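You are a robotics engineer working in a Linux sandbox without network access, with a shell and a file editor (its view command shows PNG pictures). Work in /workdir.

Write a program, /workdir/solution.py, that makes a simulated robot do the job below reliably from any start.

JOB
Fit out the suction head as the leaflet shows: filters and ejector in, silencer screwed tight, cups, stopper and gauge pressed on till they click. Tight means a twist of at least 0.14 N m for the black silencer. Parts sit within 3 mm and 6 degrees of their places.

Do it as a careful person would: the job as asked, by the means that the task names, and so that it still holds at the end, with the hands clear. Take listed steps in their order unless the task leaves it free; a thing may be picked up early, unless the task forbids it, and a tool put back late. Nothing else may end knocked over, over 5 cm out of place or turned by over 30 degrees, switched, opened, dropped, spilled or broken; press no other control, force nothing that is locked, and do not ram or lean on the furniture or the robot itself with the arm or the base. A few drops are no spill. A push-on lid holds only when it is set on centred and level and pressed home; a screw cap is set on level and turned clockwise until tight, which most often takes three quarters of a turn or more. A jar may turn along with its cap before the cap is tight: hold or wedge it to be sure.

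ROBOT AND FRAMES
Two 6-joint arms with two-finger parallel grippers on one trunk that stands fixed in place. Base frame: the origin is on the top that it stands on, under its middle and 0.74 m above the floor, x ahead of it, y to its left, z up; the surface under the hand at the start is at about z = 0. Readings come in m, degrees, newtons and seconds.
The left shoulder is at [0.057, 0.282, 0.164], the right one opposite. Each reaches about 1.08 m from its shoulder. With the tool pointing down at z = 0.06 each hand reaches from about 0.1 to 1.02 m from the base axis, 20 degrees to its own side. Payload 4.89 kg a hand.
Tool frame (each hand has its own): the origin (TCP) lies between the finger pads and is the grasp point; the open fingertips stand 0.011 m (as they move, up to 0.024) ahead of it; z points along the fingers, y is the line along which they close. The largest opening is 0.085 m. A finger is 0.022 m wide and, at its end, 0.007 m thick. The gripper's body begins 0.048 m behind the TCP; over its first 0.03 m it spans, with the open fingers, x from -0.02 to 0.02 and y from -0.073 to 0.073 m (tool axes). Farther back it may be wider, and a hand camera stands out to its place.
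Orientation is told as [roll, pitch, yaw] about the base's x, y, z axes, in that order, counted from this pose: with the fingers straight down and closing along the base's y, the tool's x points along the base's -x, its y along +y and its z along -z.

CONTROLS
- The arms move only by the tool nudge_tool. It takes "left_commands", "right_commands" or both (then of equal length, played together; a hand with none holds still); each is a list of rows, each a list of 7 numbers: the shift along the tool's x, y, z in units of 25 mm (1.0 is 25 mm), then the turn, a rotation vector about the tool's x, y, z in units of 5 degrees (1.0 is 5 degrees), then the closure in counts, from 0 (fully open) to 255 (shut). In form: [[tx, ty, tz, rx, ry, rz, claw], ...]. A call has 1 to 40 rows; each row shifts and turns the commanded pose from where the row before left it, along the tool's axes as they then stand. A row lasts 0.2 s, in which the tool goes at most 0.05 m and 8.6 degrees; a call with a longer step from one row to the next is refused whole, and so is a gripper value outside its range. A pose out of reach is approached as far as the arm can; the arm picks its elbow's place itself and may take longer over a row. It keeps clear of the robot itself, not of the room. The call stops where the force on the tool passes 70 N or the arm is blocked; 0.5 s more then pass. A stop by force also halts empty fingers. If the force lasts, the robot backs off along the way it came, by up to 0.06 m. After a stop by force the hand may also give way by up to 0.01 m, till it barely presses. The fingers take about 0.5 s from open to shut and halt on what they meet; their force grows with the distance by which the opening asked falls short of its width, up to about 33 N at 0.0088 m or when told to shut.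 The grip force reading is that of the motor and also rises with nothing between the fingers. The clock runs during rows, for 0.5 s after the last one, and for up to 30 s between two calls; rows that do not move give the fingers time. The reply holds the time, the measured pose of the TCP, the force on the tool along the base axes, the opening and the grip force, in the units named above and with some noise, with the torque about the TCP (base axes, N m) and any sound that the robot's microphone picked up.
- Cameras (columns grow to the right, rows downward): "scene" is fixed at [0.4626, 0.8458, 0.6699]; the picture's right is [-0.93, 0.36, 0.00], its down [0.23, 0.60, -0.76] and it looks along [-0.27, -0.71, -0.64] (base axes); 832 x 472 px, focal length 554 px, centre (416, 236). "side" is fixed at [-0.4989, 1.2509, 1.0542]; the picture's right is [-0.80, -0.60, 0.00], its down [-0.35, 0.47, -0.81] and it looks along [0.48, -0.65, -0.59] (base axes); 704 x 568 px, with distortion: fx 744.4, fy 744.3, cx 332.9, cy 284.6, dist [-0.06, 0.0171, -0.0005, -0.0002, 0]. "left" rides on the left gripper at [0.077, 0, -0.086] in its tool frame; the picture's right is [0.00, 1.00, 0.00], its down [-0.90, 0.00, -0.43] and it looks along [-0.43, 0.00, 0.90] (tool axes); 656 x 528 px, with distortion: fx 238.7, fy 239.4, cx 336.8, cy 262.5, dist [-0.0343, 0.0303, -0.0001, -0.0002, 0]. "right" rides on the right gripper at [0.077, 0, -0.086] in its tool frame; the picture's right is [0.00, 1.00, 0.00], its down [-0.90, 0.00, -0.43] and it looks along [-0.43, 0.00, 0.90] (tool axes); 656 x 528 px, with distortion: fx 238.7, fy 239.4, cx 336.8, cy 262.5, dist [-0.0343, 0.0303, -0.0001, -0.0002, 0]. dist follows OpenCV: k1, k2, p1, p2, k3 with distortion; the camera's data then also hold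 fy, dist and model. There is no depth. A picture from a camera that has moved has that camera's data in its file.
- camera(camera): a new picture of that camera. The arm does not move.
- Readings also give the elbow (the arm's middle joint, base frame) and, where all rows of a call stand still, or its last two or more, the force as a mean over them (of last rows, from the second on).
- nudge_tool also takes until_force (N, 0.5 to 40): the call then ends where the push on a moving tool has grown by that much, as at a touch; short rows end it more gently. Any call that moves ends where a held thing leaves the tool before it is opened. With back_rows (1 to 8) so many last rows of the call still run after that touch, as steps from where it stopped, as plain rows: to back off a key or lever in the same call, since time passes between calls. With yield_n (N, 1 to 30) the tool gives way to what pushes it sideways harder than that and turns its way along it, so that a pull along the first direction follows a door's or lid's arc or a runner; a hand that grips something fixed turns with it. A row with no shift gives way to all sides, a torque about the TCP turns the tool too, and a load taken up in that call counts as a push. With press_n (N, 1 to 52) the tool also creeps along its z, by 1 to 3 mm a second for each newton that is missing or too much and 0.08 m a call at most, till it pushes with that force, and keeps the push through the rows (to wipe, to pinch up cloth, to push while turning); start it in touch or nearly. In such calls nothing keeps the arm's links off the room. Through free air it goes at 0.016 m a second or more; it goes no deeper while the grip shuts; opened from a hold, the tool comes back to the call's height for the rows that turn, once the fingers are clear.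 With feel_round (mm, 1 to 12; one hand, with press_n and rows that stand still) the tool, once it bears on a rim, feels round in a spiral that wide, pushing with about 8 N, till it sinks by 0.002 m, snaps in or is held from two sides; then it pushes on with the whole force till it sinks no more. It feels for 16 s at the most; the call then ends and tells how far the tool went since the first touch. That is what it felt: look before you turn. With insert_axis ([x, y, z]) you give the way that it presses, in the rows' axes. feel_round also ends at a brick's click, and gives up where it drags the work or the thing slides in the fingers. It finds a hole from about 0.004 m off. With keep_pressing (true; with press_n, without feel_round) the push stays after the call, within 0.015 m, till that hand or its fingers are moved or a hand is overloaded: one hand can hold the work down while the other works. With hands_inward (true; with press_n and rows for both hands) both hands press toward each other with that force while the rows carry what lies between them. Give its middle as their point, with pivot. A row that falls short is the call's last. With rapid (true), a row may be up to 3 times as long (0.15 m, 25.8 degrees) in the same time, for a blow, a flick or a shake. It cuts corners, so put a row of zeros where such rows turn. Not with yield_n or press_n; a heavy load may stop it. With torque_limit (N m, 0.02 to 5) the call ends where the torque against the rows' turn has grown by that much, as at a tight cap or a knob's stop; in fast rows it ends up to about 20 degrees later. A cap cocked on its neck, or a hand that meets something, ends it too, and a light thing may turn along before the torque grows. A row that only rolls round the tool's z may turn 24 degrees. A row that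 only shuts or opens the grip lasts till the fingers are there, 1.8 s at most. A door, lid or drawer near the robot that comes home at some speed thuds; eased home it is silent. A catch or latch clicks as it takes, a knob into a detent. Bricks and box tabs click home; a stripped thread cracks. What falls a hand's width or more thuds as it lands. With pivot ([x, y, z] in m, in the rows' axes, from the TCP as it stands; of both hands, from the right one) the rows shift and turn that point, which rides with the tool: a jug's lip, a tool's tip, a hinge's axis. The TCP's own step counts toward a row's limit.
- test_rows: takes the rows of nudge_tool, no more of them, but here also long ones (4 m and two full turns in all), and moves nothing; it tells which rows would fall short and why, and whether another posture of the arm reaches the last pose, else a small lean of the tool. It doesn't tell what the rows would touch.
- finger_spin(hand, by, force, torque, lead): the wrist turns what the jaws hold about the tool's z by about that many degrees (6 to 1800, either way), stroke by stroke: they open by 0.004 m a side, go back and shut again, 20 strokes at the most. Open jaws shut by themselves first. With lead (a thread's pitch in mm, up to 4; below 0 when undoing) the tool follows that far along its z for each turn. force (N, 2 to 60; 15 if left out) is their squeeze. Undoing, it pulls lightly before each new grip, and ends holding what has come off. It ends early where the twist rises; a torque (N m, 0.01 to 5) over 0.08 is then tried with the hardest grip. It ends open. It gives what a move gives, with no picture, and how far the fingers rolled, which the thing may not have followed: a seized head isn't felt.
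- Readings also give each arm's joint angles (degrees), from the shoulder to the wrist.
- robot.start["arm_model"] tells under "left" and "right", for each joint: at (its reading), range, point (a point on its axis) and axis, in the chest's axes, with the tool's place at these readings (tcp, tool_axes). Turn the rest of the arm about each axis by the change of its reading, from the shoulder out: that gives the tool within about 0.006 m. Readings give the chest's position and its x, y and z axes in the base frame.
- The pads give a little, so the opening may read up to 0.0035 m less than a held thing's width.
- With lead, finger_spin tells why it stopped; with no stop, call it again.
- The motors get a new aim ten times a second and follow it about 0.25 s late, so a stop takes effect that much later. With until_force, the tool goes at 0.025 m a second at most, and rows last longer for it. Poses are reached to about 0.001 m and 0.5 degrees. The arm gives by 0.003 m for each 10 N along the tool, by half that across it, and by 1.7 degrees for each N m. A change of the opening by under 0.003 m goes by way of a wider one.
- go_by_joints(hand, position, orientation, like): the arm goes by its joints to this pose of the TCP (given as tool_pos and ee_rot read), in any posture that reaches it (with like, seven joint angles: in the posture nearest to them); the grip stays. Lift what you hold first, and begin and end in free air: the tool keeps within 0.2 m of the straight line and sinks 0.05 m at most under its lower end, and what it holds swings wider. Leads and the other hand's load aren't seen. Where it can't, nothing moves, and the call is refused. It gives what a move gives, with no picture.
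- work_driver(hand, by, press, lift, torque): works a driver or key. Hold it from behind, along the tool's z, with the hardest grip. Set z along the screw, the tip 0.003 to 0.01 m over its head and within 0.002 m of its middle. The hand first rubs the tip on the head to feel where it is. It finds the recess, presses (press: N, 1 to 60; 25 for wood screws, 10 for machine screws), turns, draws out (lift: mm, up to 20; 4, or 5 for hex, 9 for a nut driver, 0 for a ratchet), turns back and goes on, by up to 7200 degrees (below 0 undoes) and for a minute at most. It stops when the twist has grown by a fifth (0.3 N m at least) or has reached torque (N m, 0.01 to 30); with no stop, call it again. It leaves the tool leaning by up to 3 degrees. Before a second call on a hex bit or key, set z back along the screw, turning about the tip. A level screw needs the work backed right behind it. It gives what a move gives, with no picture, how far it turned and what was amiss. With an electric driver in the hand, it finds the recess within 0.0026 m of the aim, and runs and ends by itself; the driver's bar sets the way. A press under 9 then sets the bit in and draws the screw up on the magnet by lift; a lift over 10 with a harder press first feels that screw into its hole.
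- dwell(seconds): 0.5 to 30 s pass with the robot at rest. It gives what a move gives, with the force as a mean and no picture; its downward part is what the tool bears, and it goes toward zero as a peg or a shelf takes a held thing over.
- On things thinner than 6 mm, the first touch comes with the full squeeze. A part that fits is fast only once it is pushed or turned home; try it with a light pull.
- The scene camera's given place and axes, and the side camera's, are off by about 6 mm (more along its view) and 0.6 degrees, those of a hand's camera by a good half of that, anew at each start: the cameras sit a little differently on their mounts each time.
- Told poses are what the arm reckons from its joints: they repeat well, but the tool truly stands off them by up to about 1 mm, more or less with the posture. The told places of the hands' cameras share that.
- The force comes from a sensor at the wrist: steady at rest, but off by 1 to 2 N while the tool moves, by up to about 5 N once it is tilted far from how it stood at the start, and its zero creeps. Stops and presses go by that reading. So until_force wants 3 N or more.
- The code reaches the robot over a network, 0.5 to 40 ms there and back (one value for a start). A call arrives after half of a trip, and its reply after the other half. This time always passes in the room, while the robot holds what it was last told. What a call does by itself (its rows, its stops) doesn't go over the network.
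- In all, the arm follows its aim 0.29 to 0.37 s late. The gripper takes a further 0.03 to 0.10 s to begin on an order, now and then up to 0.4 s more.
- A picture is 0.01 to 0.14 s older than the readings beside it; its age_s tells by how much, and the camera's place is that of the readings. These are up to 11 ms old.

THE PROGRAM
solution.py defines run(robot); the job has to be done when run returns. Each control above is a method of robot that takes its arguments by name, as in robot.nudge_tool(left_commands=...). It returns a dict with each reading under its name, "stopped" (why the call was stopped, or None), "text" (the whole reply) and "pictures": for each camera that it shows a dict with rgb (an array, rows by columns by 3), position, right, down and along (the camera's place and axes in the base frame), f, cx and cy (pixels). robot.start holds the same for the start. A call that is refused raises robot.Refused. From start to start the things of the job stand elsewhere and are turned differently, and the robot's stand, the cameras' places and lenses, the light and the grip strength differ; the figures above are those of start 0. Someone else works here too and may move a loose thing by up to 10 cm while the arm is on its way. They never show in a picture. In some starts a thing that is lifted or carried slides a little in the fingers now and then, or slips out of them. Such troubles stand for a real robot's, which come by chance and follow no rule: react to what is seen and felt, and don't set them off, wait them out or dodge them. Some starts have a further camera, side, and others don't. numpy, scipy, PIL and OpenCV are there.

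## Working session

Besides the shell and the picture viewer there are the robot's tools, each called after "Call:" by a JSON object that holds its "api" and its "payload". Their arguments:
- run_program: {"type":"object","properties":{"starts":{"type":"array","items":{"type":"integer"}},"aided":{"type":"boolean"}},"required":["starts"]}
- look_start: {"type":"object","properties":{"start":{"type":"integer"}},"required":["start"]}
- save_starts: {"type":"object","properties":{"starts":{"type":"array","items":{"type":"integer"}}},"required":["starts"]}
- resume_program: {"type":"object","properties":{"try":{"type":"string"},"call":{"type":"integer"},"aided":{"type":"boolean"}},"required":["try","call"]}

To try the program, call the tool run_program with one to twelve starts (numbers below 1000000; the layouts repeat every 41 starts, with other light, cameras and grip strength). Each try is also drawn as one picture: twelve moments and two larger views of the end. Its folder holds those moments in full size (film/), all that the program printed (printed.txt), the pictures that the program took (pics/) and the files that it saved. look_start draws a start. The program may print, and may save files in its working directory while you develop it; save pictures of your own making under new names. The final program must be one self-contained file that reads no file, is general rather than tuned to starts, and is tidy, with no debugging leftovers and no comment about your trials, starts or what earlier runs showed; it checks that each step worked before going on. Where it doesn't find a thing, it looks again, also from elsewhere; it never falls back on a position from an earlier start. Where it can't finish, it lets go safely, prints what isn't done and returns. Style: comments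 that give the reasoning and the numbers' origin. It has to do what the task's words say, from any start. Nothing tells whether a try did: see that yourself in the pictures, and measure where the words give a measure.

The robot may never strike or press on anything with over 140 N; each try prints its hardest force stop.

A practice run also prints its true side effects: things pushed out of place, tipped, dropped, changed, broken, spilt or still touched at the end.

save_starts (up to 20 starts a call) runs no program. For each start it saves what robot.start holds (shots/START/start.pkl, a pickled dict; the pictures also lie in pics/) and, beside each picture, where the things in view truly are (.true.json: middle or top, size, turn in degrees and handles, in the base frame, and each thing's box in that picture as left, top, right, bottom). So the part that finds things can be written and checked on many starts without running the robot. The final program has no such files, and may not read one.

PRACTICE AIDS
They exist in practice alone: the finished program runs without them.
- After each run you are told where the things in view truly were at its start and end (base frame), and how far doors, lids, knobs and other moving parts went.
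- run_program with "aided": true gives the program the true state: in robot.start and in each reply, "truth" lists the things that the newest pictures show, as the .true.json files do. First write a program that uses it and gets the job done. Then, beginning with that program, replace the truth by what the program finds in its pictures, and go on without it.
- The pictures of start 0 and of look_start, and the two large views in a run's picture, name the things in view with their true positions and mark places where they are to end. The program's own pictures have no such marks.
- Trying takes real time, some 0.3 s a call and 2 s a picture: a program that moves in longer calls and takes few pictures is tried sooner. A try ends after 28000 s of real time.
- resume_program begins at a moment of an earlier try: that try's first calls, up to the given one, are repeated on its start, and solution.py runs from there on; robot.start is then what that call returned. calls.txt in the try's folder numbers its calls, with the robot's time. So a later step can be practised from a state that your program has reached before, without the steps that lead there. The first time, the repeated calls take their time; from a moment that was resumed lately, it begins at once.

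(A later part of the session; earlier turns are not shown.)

```bash
cd /workdir; ls; wc -l src/*; cat dev/build.sh; cat dev/lg.sh
```

```text
dev
pics
runs
shots
solution.py
src
src_013
src_016
src_017
src_018
src_019
start0
   392 src/a_model.py
   569 src/b_vision.py
   261 src/c_arm.py
   206 src/d_plan.py
   187 src/e_bench.py
   502 src/f_job.py
  2117 total
#!/bin/bash
# build.sh [dev [mode words]]: concatenate the sections; with "dev", append the logging layer
cd /workdir; cat src/[a-z]_*.py > /tmp/sol.py
if [ "$1" = dev ]; then shift; sed "s/@@MODE@@/$*/" dev/layer.py >> /tmp/sol.py; fi
python -m py_compile /tmp/sol.py && cp /tmp/sol.py solution.py
#!/bin/bash
# lg.sh run t0 t1 [v]: the log between two times; v adds the robot calls
awk -v a=$2 -v b=$3 '$1>=a && $1<=b' $1/log.txt | grep -v -E "SEEN|camera [0-9]" | { if [ "$4" = v ]; then grep -v "travel<"; else grep -v -E "^[0-9.]+   #"; fi; } | sed -e "s/the force on the tool changed by as much as was asked.*/TOUCH/" -e 's/stopped in row \([0-9]*\) ([a-z]* hand):/row\1/' -e 's/<fit_one//' | cut -c1-${W:-210}
```

```bash
cd /workdir; cat src/a_model.py src/b_vision.py
```

```text
"""Fit out the suction head: filters, cups, ejector, silencer, stopper and gauge.

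The hand cameras survey the bench and are calibrated on the head's bores. Every part is a
solid of revolution, so its pose follows from its outline in two close pictures. A planner
picks arm and grip so that both the pick and the fitting are reachable and clear; a part
that cannot be fitted from the way it lies is set down another way first. Each fitting is
checked by feel and by sight before the next begins.

Lengths are in metres and angles in degrees. Tables of sizes are in millimetres.
"""
import contextlib
import functools
import itertools
from collections import namedtuple

import cv2
import numpy as np
from scipy.ndimage import grey_opening, map_coordinates, maximum_filter, median_filter
from scipy.optimize import least_squares
from scipy.spatial.transform import Rotation

MM = 0.001
X, Y, UP = np.eye(3)


# ------------------------------------------------------------------ geometry

def unit(v):
    return v / np.sqrt((v * v).sum(-1, keepdims=True) + 1e-24)


def cross(a, b):
    """For single vectors, where numpy's own is slow."""
    return np.array([a[1] * b[2] - a[2] * b[1], a[2] * b[0] - a[0] * b[2], a[0] * b[1] - a[1] * b[0]])


def turn(axis, degrees):
    return Rotation.from_rotvec(axis * np.radians(degrees)).as_matrix()


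def angle(a, b):
    return np.degrees(np.arccos(np.clip(a @ b, -1, 1)))


def heading(degrees):
    return np.array([np.cos(np.radians(degrees)), np.sin(np.radians(degrees)), 0])


def tilted(way, degrees):
    """The direction so far from the vertical, leaning that way."""
    level = heading(np.degrees(np.arctan2(way[1], way[0])))
    return UP * np.cos(np.radians(degrees)) + level * np.sin(np.radians(degrees))


def across(axis):
    """A direction square to axis: the one nearest to y, unless axis itself is near y."""
    hint = Y if abs(axis[1]) < 0.8 else X
    return unit(hint - axis * (hint @ axis))


def grid(*axes):
    return np.stack(np.meshgrid(*axes, indexing="ij"), -1).reshape(-1, len(axes))


def ring(radius, count, height=0.0):
    return np.array([radius * heading(360 * i / count) + height * UP for i in range(count)])


class Pose(namedtuple("Pose", "p R")):
    """A position and the axes that go with it, as the columns of R."""

    def to_world(self, points):
        return self.p + np.asarray(points) @ self.R.T

    def to_local(self, points):
        return (np.asarray(points) - self.p) @ self.R

    def moved(self, shift):
        return Pose(self.p + shift, self.R)


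def on_bench(x, y, yaw):
    return Pose(np.array([x, y, 0.0]), turn(UP, yaw))


def yaw_of(pose):
    return np.degrees(np.arctan2(pose.R[1, 0], pose.R[0, 0]))


class Solid:
    """An obstacle: a box, or a cylinder about its own z, given by its half sizes."""

    def __init__(self, pose, half, is_round=False):
        self.pose, self.half, self.is_round = pose, np.asarray(half, float), is_round
        self.corner = self.half[[0, 0, 1]] if is_round else self.half
        extent = np.abs(pose.R) @ self.corner
        self.bounds = np.array([pose.p - extent, pose.p + extent])

    def distance(self, points):
        x, y, z = np.abs(self.pose.to_local(points)).T
        reaches = (np.sqrt(x * x + y * y), z) if self.is_round else (x, y, z)
        offsets = [q - half for q, half in zip(reaches, self.half)]
        outside = np.sqrt(sum(np.maximum(q, 0) ** 2 for q in offsets))
        return (outside + np.minimum(functools.reduce(np.maximum, offsets), 0)).T

    def meets(self, eye, rays, margin):
        """Which of the lines of sight pass through it, or within the margin."""
        half = self.corner + margin
        start, way = self.pose.to_local(eye), rays @ self.pose.R + 1e-12
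        first, second = (-half - start) / way, (half - start) / way
        enters, leaves = np.minimum(first, second).max(1), np.maximum(first, second).min(1)
        hit = (enters < leaves) & (leaves > 0)
        if self.is_round:
            nearest = np.clip(-way[:, :2] @ start[:2] / (way[:, :2] ** 2).sum(1), enters, leaves)
            hit &= np.linalg.norm(start[:2] + nearest[:, None] * way[:, :2], axis=1) < half[0]
        return hit


def clearance(solids, points, limit):
    """Each point's distance from the bench and the nearest solid, counted up to the limit."""
    flat = points.reshape(-1, 3).T.copy()
    least = np.minimum(flat[2], limit)
    bounds = np.reshape([solid.bounds for solid in solids], (-1, 2, 3)) + [[-limit], [limit]]
    for i in np.flatnonzero(((bounds[:, 0] < flat.max(1)) & (bounds[:, 1] > flat.min(1))).all(1)):
        near = np.flatnonzero(((flat > bounds[i, 0, :, None]) & (flat < bounds[i, 1, :, None])).all(0))
        if len(near):
            least[near] = np.minimum(least[near], solids[i].distance(flat[:, near].T))
    return least.reshape(points.shape[:-1])


def box(frame, low, high):
    low, high = np.array(low) * MM, np.array(high) * MM
    return Solid(Pose(frame.to_world((low + high) / 2), frame.R), (high - low) / 2)


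def rod(start, end, radius):
    axis = unit(end - start)
    side = across(axis)
    pose = Pose((start + end) / 2, np.array([cross(side, axis), side, axis]).T)
    return Solid(pose, [radius, np.linalg.norm(end - start) / 2], True)


# --------------------------------------------------------------------- parts

class Silhouette:
    """By how much a line of sight misses a solid of revolution (below 0: it hits).

    That depends only on the line's angle to the axis and on its offset from the solid's
    middle, along and across the axis, so it is tabulated once. The solid comes in pieces:
    a profile, and the least and greatest angle from its top at which that piece shows.
    """
    CELL, HALF, STEP, UNIT = 0.35 * MM, 100, 3, 0.005 * MM

    def __init__(self, pieces, middle):
        around = ring(1, 48)
        layers = []
        for degrees in range(0, 181, self.STEP):
            sin, cos = np.sin(np.radians(degrees)), np.cos(np.radians(degrees))
            # Drawn twice as fine as the table, with four more bits for the corners.
            mask = np.zeros((4 * self.HALF + 1,) * 2, np.uint8)
            for profile, least, most in pieces:
                rims = [np.column_stack([r * around[:, 1], (h - middle) * sin + r * around[:, 0] * cos])
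                        for h, r in np.array(profile) * MM]
                for pair in zip(rims, rims[1:] or rims) if least <= degrees <= most else ():
                    corners = np.round((np.vstack(pair) / self.CELL + self.HALF) * 32)
                    cv2.fillConvexPoly(mask, cv2.convexHull(corners.astype(np.int32)), 1, shift=4)
            signed = (cv2.distanceTransform(1 - mask, cv2.DIST_L2, cv2.DIST_MASK_PRECISE)
                      - cv2.distanceTransform(mask, cv2.DIST_L2, cv2.DIST_MASK_PRECISE) + mask)
            layers.append(np.minimum(signed[::2, 2 * self.HALF::2] * self.CELL / 2, 0.1) / self.UNIT)
        self.table = np.array(layers, np.int16)

    def miss(self, centres, axes, eyes, rays):
        """One row for each pose (centres, axes), one column for each line (eyes, rays)."""
        offset = eyes - centres[:, None]
        offset = offset - (offset * rays).sum(-1, keepdims=True) * rays
        cos = np.clip(-axes @ rays.T, -0.999999, 0.999999)
        along = np.einsum("pnk,pk->pn", offset, axes) / np.sqrt(1 - cos ** 2)
        aside = np.sqrt(np.maximum((offset ** 2).sum(-1) - along ** 2, 0))
        index = [np.degrees(np.arccos(cos)) / self.STEP,
                 along / self.CELL + self.HALF, aside / self.CELL]
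        return map_coordinates(self.table, index, float, order=1, mode="nearest") * self.UNIT


class Kind:
    """A kind of part.

    profile: (height, radius) from the end that meets the head to the top.
    grip:    the heights between which the pads may hold it.
    seat:    the height of its foot over the bench once it is home.
    rim:     how far it goes into or over its port, from the port's rim to its seat.
    fixing:  "drop" (it lies in its bore), "click" or "screw".
    marks:   pieces with an outline of their own, by colour, as Silhouette takes them.
    """

    def __init__(self, name, colour, profile, grip, seat, rim, fixing, **marks):
        self.name, self.colour, self.fixing = name, colour, fixing
        self.profile = np.array(profile) * MM
        self.length = self.profile[-1, 0]
        self.grip, self.seat, self.rim = np.array(grip) * MM, seat * MM, rim * MM
        self.width = 2 * max(r for h, r in self.profile if h >= self.grip[0])
        self.radius = np.hypot(*(self.profile - [self.length / 2, 0]).T).max()
        self.pieces = {colour: [(profile, 0, 180)], **marks}
        # It can rest on either end, and on each long side of its outline's hull.
        hull = cv2.convexHull(np.float32([(0, 0), *profile, (profile[-1][0], 0)]), returnPoints=False)
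        sides = np.diff(self.profile[np.sort(hull.ravel())[1:-1] - 1], axis=0)
        self.rests = [0, 180] + [np.degrees(np.arctan2(h, r)) for h, r in sides if h > 8 * MM]

    @functools.lru_cache(None)
    def faces(self, seated):
        """The outlines that the part shows, by colour. A stem is hidden once it is in."""
        cut = self.rim / MM if seated and self.profile[0, 1] < 6 * MM else 0
        if seated and not cut:
            return self.faces(False)
        faces = {}
        for colour, pieces in self.pieces.items():
            shown = [([(max(h, cut), r if h >= cut else np.interp(cut, *np.transpose(profile))) for h, r in profile],
                      *angles) for profile, *angles in pieces if profile[-1][0] > cut]
            if shown:
                faces[colour] = Silhouette(shown, self.length / 2)
        return faces


# Sizes as measured on the parts in side view; seats and rims as felt while pressing them home.
FILTER = Kind("filter", "white", [(0, 3), (1.5, 4), (13.4, 4), (13.5, 6.1), (23.7, 6.1), (24.5, 5.3)],
              (13.5, 24), 39, 13.5, "drop", lit=[([(24.1, 5.7)], 0, 75), ([(0.5, 3.5)], 105, 180)])
SLEEVE = [(0, 10.7), (0.7, 11.15), (11.5, 11.15)]
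SMALL_CUP = Kind("small cup", "orange", SLEEVE + [(14.8, 12.2), (18.3, 10.6), (21.8, 12.2), (25.8, 10.6),
                                                  (32.9, 13.4), (33.6, 13.4)], (14, 33), 41, 11.5, "click")
LARGE_CUP = Kind("large cup", "blue", SLEEVE + [(14.8, 16.3), (18.3, 13.1), (21.8, 16.3), (25.8, 13.1),
                                                (32.9, 17.4), (33.6, 17.4)], (14, 33), 41, 11.5, "click")
EJECTOR = Kind("ejector", "green", [(0, 3.8), (2, 5.3), (20.5, 5.3), (21.2, 4.8), (22.8, 4.8),
                                    (23.5, 5.3), (35.2, 5.3), (36, 4.7)], (18, 35), 36, 18, "drop")
SILENCER = Kind("silencer", "black", [(0, 13), (1.2, 14.3), (13, 14.3), (13.5, 13.5), (36, 13.5),
                                      (38, 12.2)], (8, 36), 41, 13, "screw", smooth=[([(38, 12.2)], 0, 70)])
STOPPER = Kind("stopper", "red", [(0, 2.8), (1.5, 3.8), (11.9, 3.8), (12, 7.8), (25.2, 7.8), (26, 7)],
               (12, 25), 38, 12, "click")
DRUM, STEM = [(16, 18.3), (17.7, 19.9), (32, 19.9), (33, 19.2)], [(0, 2.8), (1.5, 3.8), (12, 3.8)]
GAUGE = Kind("gauge", "black", STEM + [(12, 6.8), (16, 6.8)] + DRUM, (18, 32), 38.5, 12, "click",
             black=[(DRUM, 0, 180)], lit=[([(33, 18)], 0, 87)], brass=[(STEM, 75, 180)])
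KINDS = (FILTER, SMALL_CUP, LARGE_CUP, EJECTOR, SILENCER, STOPPER, GAUGE)

RIM = ring(1, 12)


class Part(namedtuple("Part", "kind centre axis fit", defaults=[0.0])):
    """A part's middle and the way its top points, on the bench or in a tool's frame.

    fit tells how well that matched the pictures, from 0 to 1.
    """

    def at(self, height):
        return self.centre + (height - self.kind.length / 2) * self.axis

    def moved(self, shift):
        return self._replace(centre=self.centre + shift)

    def rims(self):
        """Points on its edges, with the lowest of each among them."""
        side = unit(cross(self.axis, UP)) if abs(self.axis[2]) < 0.9999 else across(self.axis)
        heights, radii = self.kind.profile.T[..., None, None]
        return (self.at(heights) + radii * (RIM @ [side, cross(self.axis, side), self.axis])).reshape(-1, 3)

    def skin(self):
        """Points on its edges and on the faces between them."""
        rims = self.rims().reshape(-1, len(RIM), 3)
        return np.linspace(rims[:-1], rims[1:], 4).reshape(-1, 3)

    def to_world(self, pose):
        return Part(self.kind, pose.to_world(self.centre), pose.R @ self.axis)

    def to_local(self, pose):
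        return Part(self.kind, pose.to_local(self.centre), self.axis @ pose.R)

    def solids(self):
        """Two cylinders: its lower end, and the rest from where it widens."""
        h, r = self.kind.profile.T
        split = max(h[r > 0.85 * r.max()].min() - 2 * MM, 2 * MM)
        return [rod(self.at(0), self.at(split), r[h <= max(split, 2 * MM)].max()),
                rod(self.at(split), self.at(self.kind.length), r.max())]

    def contains(self, point):
        return (np.linalg.norm(point - self.centre) < self.kind.radius + 2 * MM
                and any(solid.distance(point) < 2 * MM for solid in self.solids()))


def resting(kind, place, axis=UP):
    """The part with its middle over that place and its lowest point at that height."""
    part = Part(kind, place, axis)
    return part.moved((place[2] - part.rims()[:, 2].min()) * UP)


# ----------------------------------------------------------------- the bench

# The head's ports from its middle, as measured: x, y, height at which the dark of the bore
# begins (1 mm under the rim), radius of the bore, outer radius.
PORTS = np.array([(0.1, -113.9, 49.2, 4.4, 9.8), (-27.9, -58.1, 49, 4.4, 9.8), (26.1, -58.1, 52.7, 6.3, 10.3)]
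                 + [(x, y, 51.7, 4.6, 8.2) for y in (0, 59, 117.9) for x in (-28, 28)]) * MM
END_PORT, PLAIN_PORT, BRASS_PORT = 0, 1, 2
TRAY_TOP, PLATE_TOP = 6 * MM, 35 * MM

# The leaflet's steps in their order: each kind, and the ports that take it.
STEPS = ((FILTER, (3, 4, 5, 6, 7, 8)), (SMALL_CUP, (5, 6)), (LARGE_CUP, (3, 4, 7, 8)),
         (EJECTOR, (BRASS_PORT,)), (SILENCER, (BRASS_PORT,)),
         (STOPPER, (PLAIN_PORT,)), (GAUGE, (END_PORT,)))
COUNTS = {kind: len(ports) for kind, ports in STEPS}

# The two trays as measured: half sizes, then x, y, radius and top of each socket or peg.
SOCKET_TRAY = ((80.5, 102.5), [(x, y, 10, 21) for x in (0, -46.5) for y in (82.5, 38.5, -5.5, -68)]
               + [(55, 39, 10, 21), (55, -50, 6.5, 15)])
PEG_TRAY = ((62, 89.5), [(x, y, 6.5, 15) for x in (-34, 34) for y in (-62, 0, 62)])
BIN_HALF, BIN_TOP = np.array([118, 72]), 128
LEAFLET_HALF, LEAFLET_TOP = 210, np.array([193, 0, 265])    # its top edge from its foot

# The robot's own fixed parts as measured: the mast's foot, bar and pole, and the arms' feet.
BASE = Pose(np.zeros(3), np.eye(3))
TRUNK = [rod(0 * UP, 0.075 * UP, 0.05), box(BASE, (-130, -25, 0), (70, 25, 110)),
         rod(np.array([-0.01, 0, 0.1]), np.array([-0.17, 0, 0.9]), 0.02)]
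< truncated lines 318-708 >
...ight = radii[(at(spokes + step) - at(spokes - step)).argmax(1)], np.ones(24)
        for _ in range(5):
            fit = np.linalg.lstsq(circle * weight[:, None], found * weight, rcond=None)[0]
            weight = 1 / np.hypot(1, (found - circle @ fit) / (0.25 * MM))
        centre = centre + [fit[0], fit[1], 0]
    return view.project(centre)


def calibrate(camera, views, head):
    """Fit the camera's mount and the head's place together to the bores, seen from all round.

    Returns the head as this arm reckons places, or None if the fit is poor.
    """
    spread = np.array([3 * MM] * 3 + [np.radians(0.35)] * 3)     # the mount's stated error
    x = np.r_[head.p[:2], yaw_of(head), camera.offset]
    for search in (12 * MM, 2 * MM):
        seen = [(view, port[:3], bore_pixel(view, on_bench(*x[:3]).to_world(port[:3]), port[3], search))
                for view in views for port in PORTS]
        seen = [item for item in seen if item[2] is not None]
        if len(seen) < 12:
            return None

        def errors(x):
            head = on_bench(*x[:3])
            pixels = [view.project(head.to_world(port), view.placed(x[3:])) - pixel for view, port, pixel in seen]
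            return np.r_[np.ravel(pixels) / 0.25, x[3:] / spread]

        x = least_squares(errors, x, loss="soft_l1", x_scale=np.r_[MM, MM, 0.3, spread]).x
        camera.offset = x[3:]
        for view in views:
            view.aim()
    return on_bench(*x[:3]) if np.median(np.abs(errors(x))) < 2.5 else None


# --------------------------------------------------------------- loose parts

class Outlines:
    """The borders of one kind's colours near a spot, in several views, to fit its pose to."""

    def __init__(self, kind, views, spot, leeway, seated=False):
        self.kind, self.views, self.spot, self.faces = kind, views, spot, kind.faces(seated)
        self.lines, sources = [], []
        for colour, face in self.faces.items():
            rows = []
            for number, view in enumerate(views):
                rays, beyond = view.outline(colour)
                near = np.linalg.norm(np.cross(rays, spot - view.pose.p), axis=1) < kind.radius + leeway
                eye = np.tile([*view.pose.p, view.grain(spot)], (near.sum(), 1))
                rows.append(np.column_stack([eye, rays[near], beyond[near]]))
                sources += [number] * near.sum()
            self.lines.append((face, np.vstack(rows)))
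        self.grain = np.concatenate([lines[:, 3] for _, lines in self.lines])
        self.source = np.eye(len(views))[sources]       # which view each line comes from

    def misses(self, centres, axes, beyond=False):
        """In pixels, one row for each pose."""
        return np.hstack([face.miss(centres, axes, lines[:, :3], lines[:, 7:] if beyond else lines[:, 4:7])
                          for face, lines in self.lines]) / self.grain

    def weights(self, centres, axes, scale):
        """A border counts where it lies near the part's own and faces the same way."""
        misses = self.misses(centres, axes)
        outward = self.misses(centres, axes, True) - misses > 0.15
        return misses, outward / (1 + (misses / scale) ** 2) ** 2

    def fit(self, starts, shift, tilt, scales, frame=BASE):
        """Refine each start by robust Gauss-Newton steps, and return the parts and their scores.

        shift and tilt are how far the truth may lie from a start: along the frame's axes,
        and in degrees about the frame's y and the axis square to it. With no tilt given, a
        part only turns about the vertical. There is a step for each of the scales, which
        tell in mm how far off a border may lie and still count.
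        """
        centres, axes = np.array([p.centre for p in starts]), np.array([p.axis for p in starts])
        lever, nudge = 15 * MM, 0.25 * MM
        prior = 0.5 / np.r_[np.ones(3) * shift, np.radians(np.ones(2) * (tilt or 60)) * lever] ** 2
        gone = np.zeros((len(starts), 5))
        for scale in scales:
            sides = np.array([across(axis) for axis in axes @ frame.R]) @ frame.R.T
            tips = np.stack([np.cross(sides, axes), sides] if tilt else [np.cross(UP, axes), 0 * axes], 1) / lever
            misses, weights = self.weights(centres, axes, np.maximum(scale * MM / self.grain, 0.8))
            slopes = [self.misses(centres + nudge * way, axes) for way in frame.R.T]
            slopes += [self.misses(centres, unit(axes + nudge * tips[:, k])) for k in (0, 1)]
            slopes = (np.stack(slopes, -1) - misses[..., None]) / nudge
            weighted = np.swapaxes(slopes * weights[..., None], 1, 2)
            normal = weighted @ slopes + np.diag(prior + 0.5 / MM ** 2)
            step = -np.linalg.solve(normal, weighted @ misses[..., None] + (prior * gone)[..., None])[..., 0]
            gone += step
            centres = centres + step[:, :3] @ frame.R.T
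            axes = unit(axes + step[:, 3:4] * tips[:, 0] + step[:, 4:] * tips[:, 1])
        # The roots favour a pose that suits all views over one that suits only one of them.
        weights = self.weights(centres, axes, np.maximum(scale * MM / self.grain, 1))[1]
        scores = np.sqrt(weights @ self.source).sum(1) ** 2
        return [Part(self.kind, *pose) for pose in zip(centres, axes)], scores

    def rated(self, part):
        """The part with its fit: the share of its border found, times that of its colour.

        That is taken over the two best views, as it may be hidden in others.
        """
        centre, axis = part.centre[None], part.axis[None]
        found = self.weights(centre, axis, 1.5)[1] @ self.source
        fits = []
        for view, border_found in zip(self.views, found[0]):
            grain = view.grain(part.centre)
            span = np.arange(-1.5 * self.kind.radius // grain, 1.5 * self.kind.radius / grain + 1)
            pixels = view.project(part.centre) + grid(span, span)
            pixels = pixels[sample(view.open, pixels) > 0.5]
            rays, length, filled, area = view.rays(pixels), 0, 0, 0
            inner = np.zeros(len(rays), bool)
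            for colour, face in reversed(self.faces.items()):
                if colour == "black" and self.kind is GAUGE and not inner.any():
                    border_found *= 0.5     # with dial and stem hidden, it could be any black thing
                misses = face.miss(centre, axis, view.pose.p[None], rays)[0] / grain
                mine = (misses < -0.7) & ~inner
                paint = sample(view.paint(colour), pixels[mine])
                if colour == "smooth":      # its rim may not show, but nothing may show inside it
                    border_found *= np.mean(np.r_[1, sample(view.paint(colour), pixels[misses < -3])]) ** 3
                    paint = np.ones(len(paint))
                else:
                    length += (np.abs(misses) < 0.5).sum()
                # In full light black plastic is only 0.75 darker than the bench.
                filled += np.minimum(paint * (2 if colour == "black" else 1), 1).sum()
                if colour == "white":       # a piece of the dial has white all round it, a filter has not
                    beside = sample(view.paint(colour), pixels[np.abs(misses - 3) < 1])
                    filled *= 1 - 0.8 * ramp(beside.sum() / max(len(beside), 1), 0.12, 0.4)
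                area += mine.sum()
                inner |= misses < 1
            fits.append(min(border_found / max(length, 12), 1) * filled / max(area, 1))
        return part._replace(fit=np.mean(np.sqrt(sorted(fits)[-2:])) ** 2)


COARSE, FINE = np.geomspace(4, 1, 7), np.geomspace(1.5, 0.4, 8)
HUNCH = 0.1         # from this fit on, a spot of colour is worth a closer look


def contact(part, supports):
    """How far the part is from what bears it, and whether it leans on something raised."""
    skin = part.skin()
    gaps = clearance(supports, skin, 0.01)
    return gaps.min(), np.ptp(skin[gaps < max(gaps.min(), 0) + 2.5 * MM, 2]) > 4.5 * MM


def groove(part, views):
    """How much an ejector's shading breaks, and its outline draws in, where its groove should be."""
    heights, total = np.arange(18.5, 25.6, 0.5) * MM, 0
    for view in views:
        eye = view.pose.p - part.at(heights.mean())
        facing = unit(np.cross(part.axis, np.cross(eye, part.axis)))
        lines = np.array([[part.at(h) + part.kind.width / 2 * turn(part.axis, aside) @ facing for h in heights]
                          for aside in range(-45, 46, 15)])
        shade = sample(view.logs().mean(2), view.project(lines)).mean(0)
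        total += view.sees(lines).min() * np.std(shade - np.linspace(shade[0], shade[-1], len(shade)))
        # The outline tells only from the side. Its 0.5 mm notch then counts like a clear shading.
        rays, sine = view.outline(part.kind.colour)[0], facing @ unit(eye)
        normals = unit(np.cross(rays, part.axis))
        radii, along = normals @ eye, np.abs(np.cross(normals, rays) @ eye) / sine
        for side in (-1, 1) if sine > 0.7 else ():
            dents = part.kind.width / 2 - side * radii
            notch, flanks = (dents[(np.abs(dents) < 1.5 * MM) & (along > a * MM) & (along < b * MM)]
                             for a, b in ((0, 1.1), (2.5, 5)))
            if len(notch) and len(flanks):
                total += 0.04 * np.clip((np.median(notch) - np.median(flanks)) / MM, 0, 0.5)
    return total


def identify(kind, views, spot, supports, sure=1.0):
    """The pose of a part of this kind near the spot.

    Most parts stand, so that is tried first, and taken at once if it fits better than sure.
    """
    outlines = Outlines(kind, views, spot, 10 * MM)
    if len(outlines.grain) < 10:
        return resting(kind, spot * [1, 1, 0])
    levels = [z for z in (0, TRAY_TOP, PLATE_TOP)
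              if z == 0 or any(solid.distance(np.r_[spot[:2], z - MM]) < kind.radius for solid in supports)]

    def borne(parts):
        """Nothing floats or is sunk into what bears it, beyond the cameras' error."""
        return 1 - 0.5 * ramp(np.abs([contact(part, supports)[0] for part in parts]), 2.5 * MM, 5.5 * MM)

    def on_flat(centres, axes, scales):
        """Fit parts that keep their tilt, each from each level."""
        starts = [resting(kind, np.r_[centre[:2], z], axis) for centre, axis in zip(centres, axes) for z in levels]
        parts, scores = outlines.fit(starts, np.array([20, 20, 0.7]) * MM, None, scales)
        return parts, scores * borne(parts)

    def leaders(parts, scores):
        """The borders that a pose explains are one half of the evidence, its fit the other."""
        return [(scores[i] * part.fit, part) for i in np.argsort(-scores)[:3] for part in [outlines.rated(parts[i])]]

    entries = leaders(*on_flat([spot], [UP], np.r_[COARSE, FINE]))
    if entries[0][1].fit < sure:
        axes = [UP, -UP] + [tilted(heading(h), tilt) for tilt in (45, 90) for h in range(0, 360, 30)]
        level = levels[-1] if spot[2] > PLATE_TOP else 0
        starts = [resting(kind, np.r_[spot[:2], level], axis) for axis in axes]
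        free, scores = outlines.fit(starts, 20 * MM, 60, COARSE)
        free = [free[i] for i in np.argsort(-scores * borne(free))[:4]]
        # The two ends of a part look much alike, so each pose is also tried end for end.
        free, scores = outlines.fit(free + [part._replace(axis=-part.axis) for part in free], 20 * MM, 60, FINE)
        # A free pose takes up more of the errors, so it has to fit clearly better than one that
        # rests on a flat surface: the more so if there is nothing for it to lean on.
        handicaps = [0.85 if contact(part, supports)[1] else 0.5 for part in free]
        entries += leaders(free, scores * borne(free) * handicaps)
        near = [(spot, -UP)] + [(part.centre, tilted(part.axis, tilt)) for part in free for tilt in kind.rests
                                if abs(angle(part.axis, UP) - tilt) < 30]
        flat, scores = on_flat(*zip(*near), np.r_[COARSE[2:], FINE])
        entries += leaders(flat, scores * [1 if part.axis[2] > 0.99 else 0.92 for part in flat])
    part = max(entries, key=lambda entry: entry[0])[1]
    if kind is EJECTOR:     # its outline is the same both ways; if in doubt, it is not upside down
        part = max(part, part._replace(axis=-part.axis), key=lambda part: groove(part, views) * 1.5 ** part.axis[2])
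    gap, leaning = contact(part, supports)
    part = part._replace(fit=part.fit * borne([part])[0])
    return part if leaning or abs(gap) > 3 * MM else part.moved(-gap * UP)


def seated(views, seat):
    """The part as it shows if it stands in its port, home or not."""
    outlines = Outlines(seat.kind, views, seat.centre, 12 * MM, seated=True)
    if len(outlines.grain) < 10:
        return seat
    parts, scores = outlines.fit([seat.moved(rise * UP) for rise in (0, 5 * MM, 12 * MM)],
                                 np.array([0.5, 0.5, 5]) * MM, 1, np.r_[COARSE[3:], FINE])
    return outlines.rated(parts[scores.argmax()])


def find_parts(views, kinds, supports, low, high, known, sure):
    """The parts of these kinds between two corners of the bench, the best fitting first."""
    xs, ys = np.arange(low[0], high[0], 2 * MM), np.arange(low[1], high[1], 2 * MM)
    heights = np.array([7, 14, 22, 30, 42, 54, 66]) * MM
    points = grid(heights, xs, ys)[:, [1, 2, 0]].reshape(len(heights), len(xs), -1, 3)
    colours = [colour for colour in ("blue", "orange", "green", "red", "black", "lit")
               if any(colour in kind.pieces for kind in kinds)]
    found = []
    for colour, layers in zip(colours, np.stack([votes(views, colours, layer) for layer in points], 1)):
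        alike = [kind for kind in kinds if colour in kind.pieces]
        # A part's middle shows in its colour from all sides, and so does only that point.
        width = min(kind.width for kind in alike)
        scores = np.array([blur(layer, width / 8 / MM) for layer in layers])
        scores -= grey_opening(scores, (1, 23, 23))        # light and shade are wider than any part
        peaks = (scores == maximum_filter(scores, (13, 7, 7))) & (scores > 0.2)
        peaks[peaks] = clearance(supports, points[peaks].reshape(-1, 3), 0.01) > 0 if peaks.any() else []
        tries = 3 + sum(COUNTS[kind] for kind in alike)
        for spot in points[peaks][np.argsort(-scores[peaks])]:
            if tries and not any(part.contains(spot) for part in known + [p for p in found if p.fit > 0.5]):
                near = sorted(views, key=lambda view: view.grain(spot) + 1 - view.sees(spot[None])[0])[:4]
                found += [identify(kind, near, spot, supports, sure) for kind in alike]
                tries -= 1
    parts = []
    for part in sorted(found, key=lambda part: -part.fit):
        rivals = [other for other in parts if other.kind is part.kind or other.fit > part.fit + 0.05]
        if not any(other.contains(part.centre) for other in known + rivals):
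            parts.append(part)
    return parts
```

```bash
cd /workdir; sed -n 315,392p src/a_model.py; sed -n 1,320p src/b_vision.py
```

```text
BASE = Pose(np.zeros(3), np.eye(3))
TRUNK = [rod(0 * UP, 0.075 * UP, 0.05), box(BASE, (-130, -25, 0), (70, 25, 110)),
         rod(np.array([-0.01, 0, 0.1]), np.array([-0.17, 0, 0.9]), 0.02)]
TRUNK += [rod(np.array([0.06, y, 0]), np.array([0.06, y, 0.1]), 0.078) for y in (-0.42, 0.42)]


def head_solids(head):
    """The plate, its clamps and their bolts, and the ports."""
    solids = [box(head, (-47.5, -138, 0), (47.5, 145, PLATE_TOP / MM))]
    for y in (-96.5, 103.5):
        solids.append(box(head, (-68.5, y - 14, 0), (68.5, y + 14, 12.5)))
        solids += [rod(*head.to_world(np.array([(x, y, 0), (x, y, 16)]) * MM), 5.5 * MM) for x in (-58.5, 58.5)]
    return solids + [rod(head.to_world([x, y, PLATE_TOP]), head.to_world([x, y, z + MM]), r)
                     for x, y, z, _, r in PORTS]


def wall_solids(head):
    """The head is clamped to the bench, so the walls stand at fixed distances from it."""
    frame = on_bench(*head.p[:2], 0)
    return [box(frame, (450, -900, 0), (550, 900, 1500)), box(frame, (-900, -890, 0), (550, -790, 1500))]


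def tray_solids(pose, tray):
    (x, y), pegs = tray
    return [box(pose, (-x, -y, -10), (x, y, TRAY_TOP / MM))] + [
        rod(pose.to_world([x, y, 0]), pose.to_world([x, y, top]), r) for x, y, r, top in np.array(pegs) * MM]


def leaflet_solids(pose):
    """A block whose front is the sheet, deep enough to take in the stand behind it."""
    lean = Pose(pose.p, pose.R @ turn(Y, angle(unit(LEAFLET_TOP), UP)))
    return [box(lean, (-2, -LEAFLET_HALF - 4, 0), (250, LEAFLET_HALF + 4, np.linalg.norm(LEAFLET_TOP) + 4))]


# --------------------------------------------------------------- the gripper

LENS = np.array([0.077, 0, -0.086])


def tip_reach(gap):
    """How far the fingertips stand ahead of the TCP: they swing on 57.5 mm links."""
    return np.sqrt(57.5 ** 2 - (gap / MM / 2 - 5.7) ** 2) * MM - 33 * MM


def finger_boxes(gap):
    """Low and high corners (tool frame, as measured) of pads, their backs and the links."""
    half, tip = gap / MM / 2, tip_reach(gap) / MM
    one = [((-11, half, tip - 8), (11, half + 7.5, tip)),
           ((-11, half, tip - 38), (11, half + 13, tip - 7)),
           ((-14, half, tip - 47), (14, half + 16, tip - 38)),
           ((-20, half, tip - 75), (20, half + 32, tip - 47))]
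    return one + [((a[0], -b[1], a[2]), (b[0], -a[1], b[2])) for a, b in one]


# The palm, the links' roots, the camera with its stem, and the box opposite it.
PALM_BOXES = [((-27, -38, -100), (20, 38, -44)), ((-14, -72, -95), (14, 72, -62)),
              ((65, -15, -119), (102, 15, -83)), ((35, -7, -126), (70, 7, -100)),
              ((-56, -18, -123), (-30, 18, -83))]


def edge_points(boxes, spacing):
    """Points along the boxes' edges. All obstacles are too thick to pass between those."""
    points = []
    for low, high in boxes:
        counts = np.ceil(np.subtract(high, low) / spacing).astype(int) + 1
        lattice = grid(*map(np.linspace, low, high, counts))
        points.append(lattice[((lattice == low) | (lattice == high)).sum(1) >= 2])
    return np.vstack(points) * MM


@functools.lru_cache(64)
def finger_points(gap):
    boxes = finger_boxes(gap)
    return np.vstack([edge_points(boxes[0::4] + boxes[1::4], 6), edge_points(boxes[2::4] + boxes[3::4], 14)])


PALM = edge_points(PALM_BOXES, 20)
GRIPPER = np.vstack([PALM, edge_points(finger_boxes(0.06), 25), edge_points(finger_boxes(0.01)[:1], 25)])


# -------------------------------------------------------------------- seeing

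# Hue and least strength of each paint against the bench's grey, in the plane of
# log(red / green) and log(blue / green), as measured: direction, leeway, strength.
PAINTS = {"blue": (150, 22, 0.4), "orange": (-47, 16, 0.45), "red": (-5, 18, 0.45),
          "green": (-143, 25, 0.35), "brass": (-76, 13, 0.4), "navy": (105, 20, 0.3)}


def ramp(value, low, high):
    return np.clip((value - low) / (high - low), 0, 1)


def blur(image, sigma):
    return cv2.GaussianBlur(image, (0, 0), sigma)


def sample(image, pixels):
    """Interpolate between the pixels. Masks are kept in bytes to save memory, and read from 0 to 1."""
    values = map_coordinates(image, [pixels[..., 1], pixels[..., 0]], np.float32, order=1, mode="nearest")
    return values / 255 if image.dtype == np.uint8 else values


class Camera:
    """What is learnt about one hand camera: how it sits on its mount, and its colour cast."""

    def __init__(self):
        self.offset = np.zeros(6)       # shift and rotation vector, in its own axes
        self.casts = []


class View:
    """One picture, with the camera's place and the fingers masked."""

    def __init__(self, picture, camera, tool, gap, arms, screens=()):
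        self.camera, self.tool, self.gap, self.arms = camera, tool, gap, arms
        self.rgb = picture["rgb"]
        self.told = Pose(np.array(picture["position"]), Rotation.from_matrix(
            np.column_stack([picture["right"], picture["down"], picture["along"]])).as_matrix())
        self.focal = np.array([picture["f"], picture.get("fy", picture["f"])])
        self.middle = np.array([picture["cx"], picture["cy"]])
        self.dist = np.array(picture.get("dist", np.zeros(5)), float)
        log = self.logs()
        upper = log[:len(log) // 2:2, ::2].reshape(-1, 3)      # mostly bench, no fingers
        camera.casts.append(np.median(upper - upper[:, 1:2], axis=0))
        self.light = log[..., 1] - np.float32(np.percentile(upper[:, 1], 65))      # 0 on the lit bench
        self.aim(screens)

    def logs(self):
        return np.log(blur(self.rgb.astype(np.float32), 0.8) + 4)

    def aim(self, screens=()):
        """Take on the camera's calibration, and mask the gripper and these solids."""
        self.pose = self.placed(self.camera.offset)
        self.cache = {}
        rows, columns = self.rgb.shape[:2]
        rays = self.rays(grid(np.arange(1.5, rows, 4), np.arange(1.5, columns, 4))[:, ::-1])
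        hidden = rays[:, 2] > -0.3          # too flat to show the bench
        for solid in [*screens, *self.arms]:
            hidden |= solid.meets(self.pose.p, rays, 4 * MM)
        hidden = cv2.resize(hidden.reshape(len(range(2, rows, 4)), -1).astype(np.uint8), (columns, rows))
        hidden[:3] = hidden[:, :3] = hidden[:, -3:] = 1
        for low, high in finger_boxes(self.gap):
            corners = self.tool.to_world(grid(*zip(low, high)) * MM)
            cv2.fillConvexPoly(hidden, cv2.convexHull(self.project(corners).astype(np.int32)), 1)
        hidden[int(self.project(self.tool.to_world(-0.03 * UP))[1]):] = 1
        self.open = 255 * (1 - cv2.dilate(hidden, np.ones((3, 3))))

    def placed(self, offset):
        return Pose(self.told.to_world(offset[:3]), self.told.R @ Rotation.from_rotvec(offset[3:]).as_matrix())

    def project(self, points, pose=None):
        q = (pose or self.pose).to_local(points)
        depth = np.maximum(q[..., 2], 1e-4)
        x, y = np.clip(q[..., 0] / depth, -2, 2), np.clip(q[..., 1] / depth, -2, 2)
        k1, k2, p1, p2, k3 = self.dist
        r = x * x + y * y
        return self.middle + self.focal * np.stack([x * k + 2 * p1 * x * y + p2 * (r + 2 * x * x),
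                                                    y * k + 2 * p2 * x * y + p1 * (r + 2 * y * y)], -1)

    def rays(self, pixels):
        if not len(pixels):
            return np.zeros((0, 3))
        flat = ((pixels - self.middle) / self.focal).reshape(-1, 1, 2)
        flat = cv2.undistortPoints(flat, np.eye(3), self.dist).reshape(-1, 2)
        return unit(np.column_stack([flat, np.ones(len(flat))]) @ self.pose.R.T)

    def grain(self, point):
        """The size of a pixel at that point, were it in the middle of the picture."""
        return np.linalg.norm(point - self.pose.p, axis=-1) / self.focal[0]

    def sees(self, points):
        return sample(self.open, self.project(points))

    def paint(self, colour):
        """For each pixel, how much it looks like that colour."""
        if colour == "lit":
            return self.paint("white")
        if colour not in self.cache:
            log = self.logs() - np.median(self.camera.casts, axis=0).astype(np.float32)
            red, blue = log[..., 0] - log[..., 1], log[..., 2] - log[..., 1]
            light, strength = self.light, np.hypot(red, blue)
            plain = 1 - ramp(strength, 0.25, 0.35)
            if colour == "white":       # filters, dial and paper are 0.18 warmer; sunlit bench 0.09
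                halo = cv2.dilate(ramp(strength, 0.3, 0.4) * (red > blue), np.ones((5, 5)))
                shade = median_filter((red - blue)[::6, ::6], 11).clip(-0.1, 0)     # up to 0.1 colder
                warmth = red - blue - cv2.resize(shade, light.shape[::-1])
                value = ramp(warmth, 0.02, 0.16) * ramp(light, -1.1, -0.8) * (1 - halo)
            elif colour == "black":     # the silencer is 1.1 darker than the bench, a tray 0.6
                value = ramp(-light, 0.55, 1.1) * plain
            elif colour == "smooth":    # the silencer's top, which may shine; grain makes edges of 0.1
                value = ramp(-self.edges()[3], -0.3, -0.15) * plain
            elif colour == "bore":      # darker than all round it, even in deep shade
                value = ramp(blur(light, 5) - light, 0.05, 0.35) * plain
            elif colour == "grey":      # the trays are also 0.1 colder
                value = ramp(blue - red - 0.15 * light, 0.08, 0.16) * plain
            else:
                hue, leeway, least = PAINTS[colour]
                off = np.abs((np.degrees(np.arctan2(blue, red)) - hue + 180) % 360 - 180)
                value = ramp(-off, -leeway - 5, -leeway + 5) * ramp(strength, least - 0.2, least + 0.1)
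            self.cache[colour] = (255 * value).astype(np.uint8)
        return self.cache[colour]

    def edges(self):
        """Every colour edge to a part of a pixel, its normal and strength, and the map of strengths."""
        if "edges" not in self.cache:
            red, green, blue = np.moveaxis(np.sqrt(self.rgb.astype(np.float32) + 4), 2, 0)
            # Colour is grainier than brightness, so it is smoothed more.
            layers = [blur((red + green + blue) / 3, 0.6), blur(red - blue, 1.1),
                      blur(green - (red + blue) / 2, 1.1)]
            gy, gx = np.gradient(np.array(layers), axis=(1, 2))
            xx, xy, yy = (gx * gx).sum(0), (gx * gy).sum(0), (gy * gy).sum(0)
            strength = np.sqrt((xx + yy) / 2 + np.hypot((xx - yy) / 2, xy))
            rows, columns = np.nonzero((strength > 0.07) & (self.open > 0))
            way = 0.5 * np.arctan2(2 * xy, xx - yy)[rows, columns]
            pixels, normals = np.column_stack([columns, rows]), np.column_stack([np.cos(way), np.sin(way)])
            before, here, after = (sample(strength, pixels + k * normals) for k in (-1, 0, 1))
            peak = (here > before) & (here >= after)
            shift = (before - after)[peak] / (before - 2 * here + after)[peak] / 2
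            self.cache["edges"] = (np.float32(pixels[peak] + shift[:, None] * normals[peak]), normals[peak],
                                   here[peak], np.float16(strength))
        return self.cache["edges"]

    def outline(self, colour):
        """Lines of sight along the borders of that colour, and a pixel further out."""
        if ("outline", colour) not in self.cache:
            pixels, normals, strengths, _ = self.edges()
            pixels, normals = np.vstack([pixels, pixels]), np.vstack([normals, -normals])
            inside, outside = (sample(self.paint(colour), pixels + k * normals) for k in (-2, 2))
            step = sample(self.light, pixels + 2 * normals) - sample(self.light, pixels - 2 * normals)
            if colour == "black":       # against a tray in shadow only the step in brightness tells
                border = (inside > 0.15) & (step > 0.15)
            elif colour == "smooth":
                border = (np.tile(strengths, 2) > 0.15) & (sample(self.paint(colour), pixels - 4 * normals) > 0.7)
            elif colour == "lit":
                border = (inside > 0.35) & (step < -0.05)
            elif colour == "white":     # a shaded side keeps little of its colour
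                border = (inside > 0.2) & (outside < 0.5 * inside)
            else:
                border = (inside > 0.35) & (outside < inside - 0.25)
            pixels, normals = pixels[border], normals[border]
            self.cache["outline", colour] = np.float32([self.rays(pixels), self.rays(pixels + normals)])
        return self.cache["outline", colour]


def votes(views, colours, points):
    """How far the views agree that there is each colour at each point; near views count more."""
    flat = points.reshape(-1, 3)
    totals, weights = np.zeros((len(colours), len(flat)), np.float32), np.zeros(len(flat), np.float32)
    for view in views:
        pixels = view.project(flat)
        seen = np.flatnonzero((pixels > 0).all(1) & (pixels < view.open.shape[::-1]).all(1))
        weight = sample(view.open, pixels[seen]) * (MM / view.grain(flat[seen])) ** 2
        seen, weight = seen[weight > 0], weight[weight > 0]
        weights[seen] += weight
        totals[:, seen] += weight * np.array([sample(view.paint(colour), pixels[seen]) for colour in colours])
    return (totals / (weights + 0.05)).reshape(len(colours), *points.shape[:-1])


def vote(views, colour, points):
    return votes(views, [colour], points)[0]


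# ------------------------------------------------------------- fixed things

def locate(score, guess, spans, fine=1):
    """The (x, y, yaw) near guess that score likes best: a grid, then finer ones round its best."""
    best, spans, steps = np.array(guess, float), np.array(spans, float), np.array([0.012, 0.012, 6]) / fine
    while steps[0] > 0.5 * MM:
        trials = best + grid(*[np.arange(-(s // d), s // d + 1) * d for s, d in zip(spans, steps)])
        yaw = np.radians(trials[:, 2:])

        def lay(points):
            x, y, z = np.asarray(points).T
            return np.stack([trials[:, :1] + x * np.cos(yaw) - y * np.sin(yaw),
                             trials[:, 1:2] + x * np.sin(yaw) + y * np.cos(yaw), z + 0 * yaw], -1)

        scores = score(lay)
        best, spans, steps = trials[scores.argmax()], steps * 1.01, steps / 2
    return on_bench(*best), scores.max()


def border(half, height, count=7):
    """Points round a rectangle."""
    along = np.linspace(-0.9, 0.9, count)
    points = np.vstack([grid([-1, 1], along), grid(along, [-1, 1])]) * half
    return np.column_stack([points, np.full(len(points), height)]) * MM


class Chart:
    """The vote for one colour over the whole bench at one height, for quick look-up."""
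    CELL = 2 * MM
    XS, YS = np.arange(0, 0.76, CELL), np.arange(-0.8, 0.8, CELL)

    def __init__(self, views, colour, height):
        self.points = grid(self.XS, self.YS, [height])
        self.image = vote(views, colour, self.points).reshape(len(self.XS), -1)

    def __call__(self, points):
        return sample(self.image, (points[..., 1::-1] - [self.YS[0], self.XS[0]]) / self.CELL)

    def densest(self, radius):
        return self.points[blur(self.image, radius / self.CELL).argmax()]

    def clear(self, solid, margin=0.0):
        self.image[solid.distance(self.points).reshape(self.image.shape) < margin] = 0


def find_head(views):
    """By its brass port and the pattern of dark bores round it; None if it is not in sight."""
    brass, best = Chart(views, "brass", 0.047), (None, 0.2)
    rims = (PORTS[:, None, :3] + ring(0.009, 6)).reshape(-1, 3)
    for _ in range(3):
        spot = brass.densest(0.006)
        brass.clear(rod(spot - UP, spot + UP, 0.03))
        # View by view, as the cameras are not calibrated yet and disagree by a bore's width.
        for view in (view for view in views if view.sees(spot[None])[0] > 0.5):
            def contrast(lay):
                bore, rim = (sample(view.light, view.project(lay(at))) for at in (PORTS[:, :3], rims))
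                darker = np.median(rim.reshape(len(rim), -1, 6), axis=2) - bore
                return (darker.clip(0, 0.5) * view.sees(lay(PORTS[:, :3]))).mean(1)

            found = locate(contrast, [*(spot - PORTS[BRASS_PORT, :3])[:2], 0], [0.013, 0.013, 15], fine=4)
            best = max(best, found, key=lambda pair: pair[1])
    return best[0]


def find_leaflet(views, head):
    """Paper just inside the sheet's foot and sides, and none just outside."""
    def rim(inset):
        top = LEAFLET_TOP * np.array([[0.04], [0.1], [0.16], [0.22], [0.3], [0.4]])
        front = (inset * unit(LEAFLET_TOP) if inset > 0 else inset * X) + np.outer(np.linspace(-190, 190, 12), Y)
        return np.vstack([front] + [top + side * (LEAFLET_HALF - inset) * Y for side in (-1, 1)]) * MM

    inside, outside = np.vstack([rim(3), rim(12)]), np.vstack([rim(-3), rim(-12)])
    pose, score = locate(lambda lay: vote(views, "white", lay(inside)).mean(1)
                         - vote(views, "white", lay(outside)).mean(1),
                         [head.p[0] + 0.24, head.p[1], 0], [0.06, 0.22, 13])        # it stands behind the head
    return leaflet_solids(pose) if score > 0.1 else []


def find_bin(views):
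    """Dark blue just inside its foot and the rims of its sides, and none just outside."""
    def rim(inset):
        sides = grid(np.linspace(-0.6, 0.6, 5) * BIN_HALF[0], [-1, 1], [BIN_TOP - 6]) * [1, BIN_HALF[1] - inset, 1]
        return np.vstack([border(BIN_HALF - inset, 3, 5), sides * MM])

    spot = Chart(views, "navy", 0.03).densest(0.04)
    views = [view for view in views if view.sees(spot + ring(0.07, 6)).any()]
    inside, outside = rim(7), rim(-5)
    pose, score = locate(lambda lay: vote(views, "navy", lay(inside)).mean(1)
                         - vote(views, "navy", lay(outside)).mean(1), [*spot[:2], 0], [0.08, 0.06, 48])
    return [box(pose, (*-BIN_HALF, 0), (*BIN_HALF, BIN_TOP))] if score > 0.1 else []


def find_trays(views, head):
    """Each tray's grey rectangle. Shadows blur that, so the sockets are placed by their bores."""
    grey, bores = Chart(views, "grey", TRAY_TOP), Chart(views, "bore", 0.021)
    grey.clear(head_solids(head)[0], 2 * MM)
    solids = []
    for tray in (SOCKET_TRAY, PEG_TRAY):
        half, pegs = np.array(tray[0]), np.array(tray[1])[:, :3] * MM
        inside = np.vstack([border(half - inset, 0) for inset in (3, 12, 35)])
        outside = np.vstack([border(half + outset, 0) for outset in (3, 12)])
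        pose, score = locate(lambda lay: grey(lay(inside)).mean(1) - grey(lay(outside)).mean(1),
                             [*grey.densest(0.05)[:2], 0], [0.08, 0.1, 90])
        if score > 0.3:
            if tray is SOCKET_TRAY:
                spots = (pegs[:, None] + ring(2 * MM, 4)).reshape(-1, 3)
                pose = max((locate(lambda lay: bores(lay(spots)).mean(1), [*pose.p[:2], yaw_of(pose) + flip],
                                   [0.03, 0.03, 10], fine=3) for flip in (0, 180)), key=lambda pair: pair[1])[0]
            solids += tray_solids(pose, tray)
            grey.clear(solids[-1 - len(pegs)], 0.01)
    return solids


def bore_pixel(view, centre, radius, search):
    """Where a bore's middle shows in the picture, from the edge of its dark disc; or None."""
    light, around = blur(view.rgb[..., :2].mean(2, np.float32), 0.5) + 4, ring(1, 24)

    def at(points):
        return sample(light, view.project(points))

    span = np.arange(-search, search + 1e-6, 0.5 * MM)
    trials = (centre + grid(span, span, [0]))[:, None]
    contrast = np.log(at(trials + around * (radius + 1.2 * MM)) / at(trials + around * (radius - 1.2 * MM)))
    contrast = contrast.clip(-1, 0.5).mean(1)
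    centre, radii = trials[contrast.argmax(), 0], radius + np.arange(-1.5, 1.51, 0.1) * MM
    if contrast.max() < 0.25 or view.sees(centre + around * 2 * radius).min() < 1:
        return None
    circle, step = np.column_stack([around[:, :2], np.ones(24)]), 0.4 * MM * around[:, None]
    for _ in range(2):
        spokes = centre + around[:, None] * radii[:, None]
        found, weight = radii[(at(spokes + step) - at(spokes - step)).argmax(1)], np.ones(24)
        for _ in range(5):
            fit = np.linalg.lstsq(circle * weight[:, None], found * weight, rcond=None)[0]
            weight = 1 / np.hypot(1, (found - circle @ fit) / (0.25 * MM))
        centre = centre + [fit[0], fit[1], 0]
```

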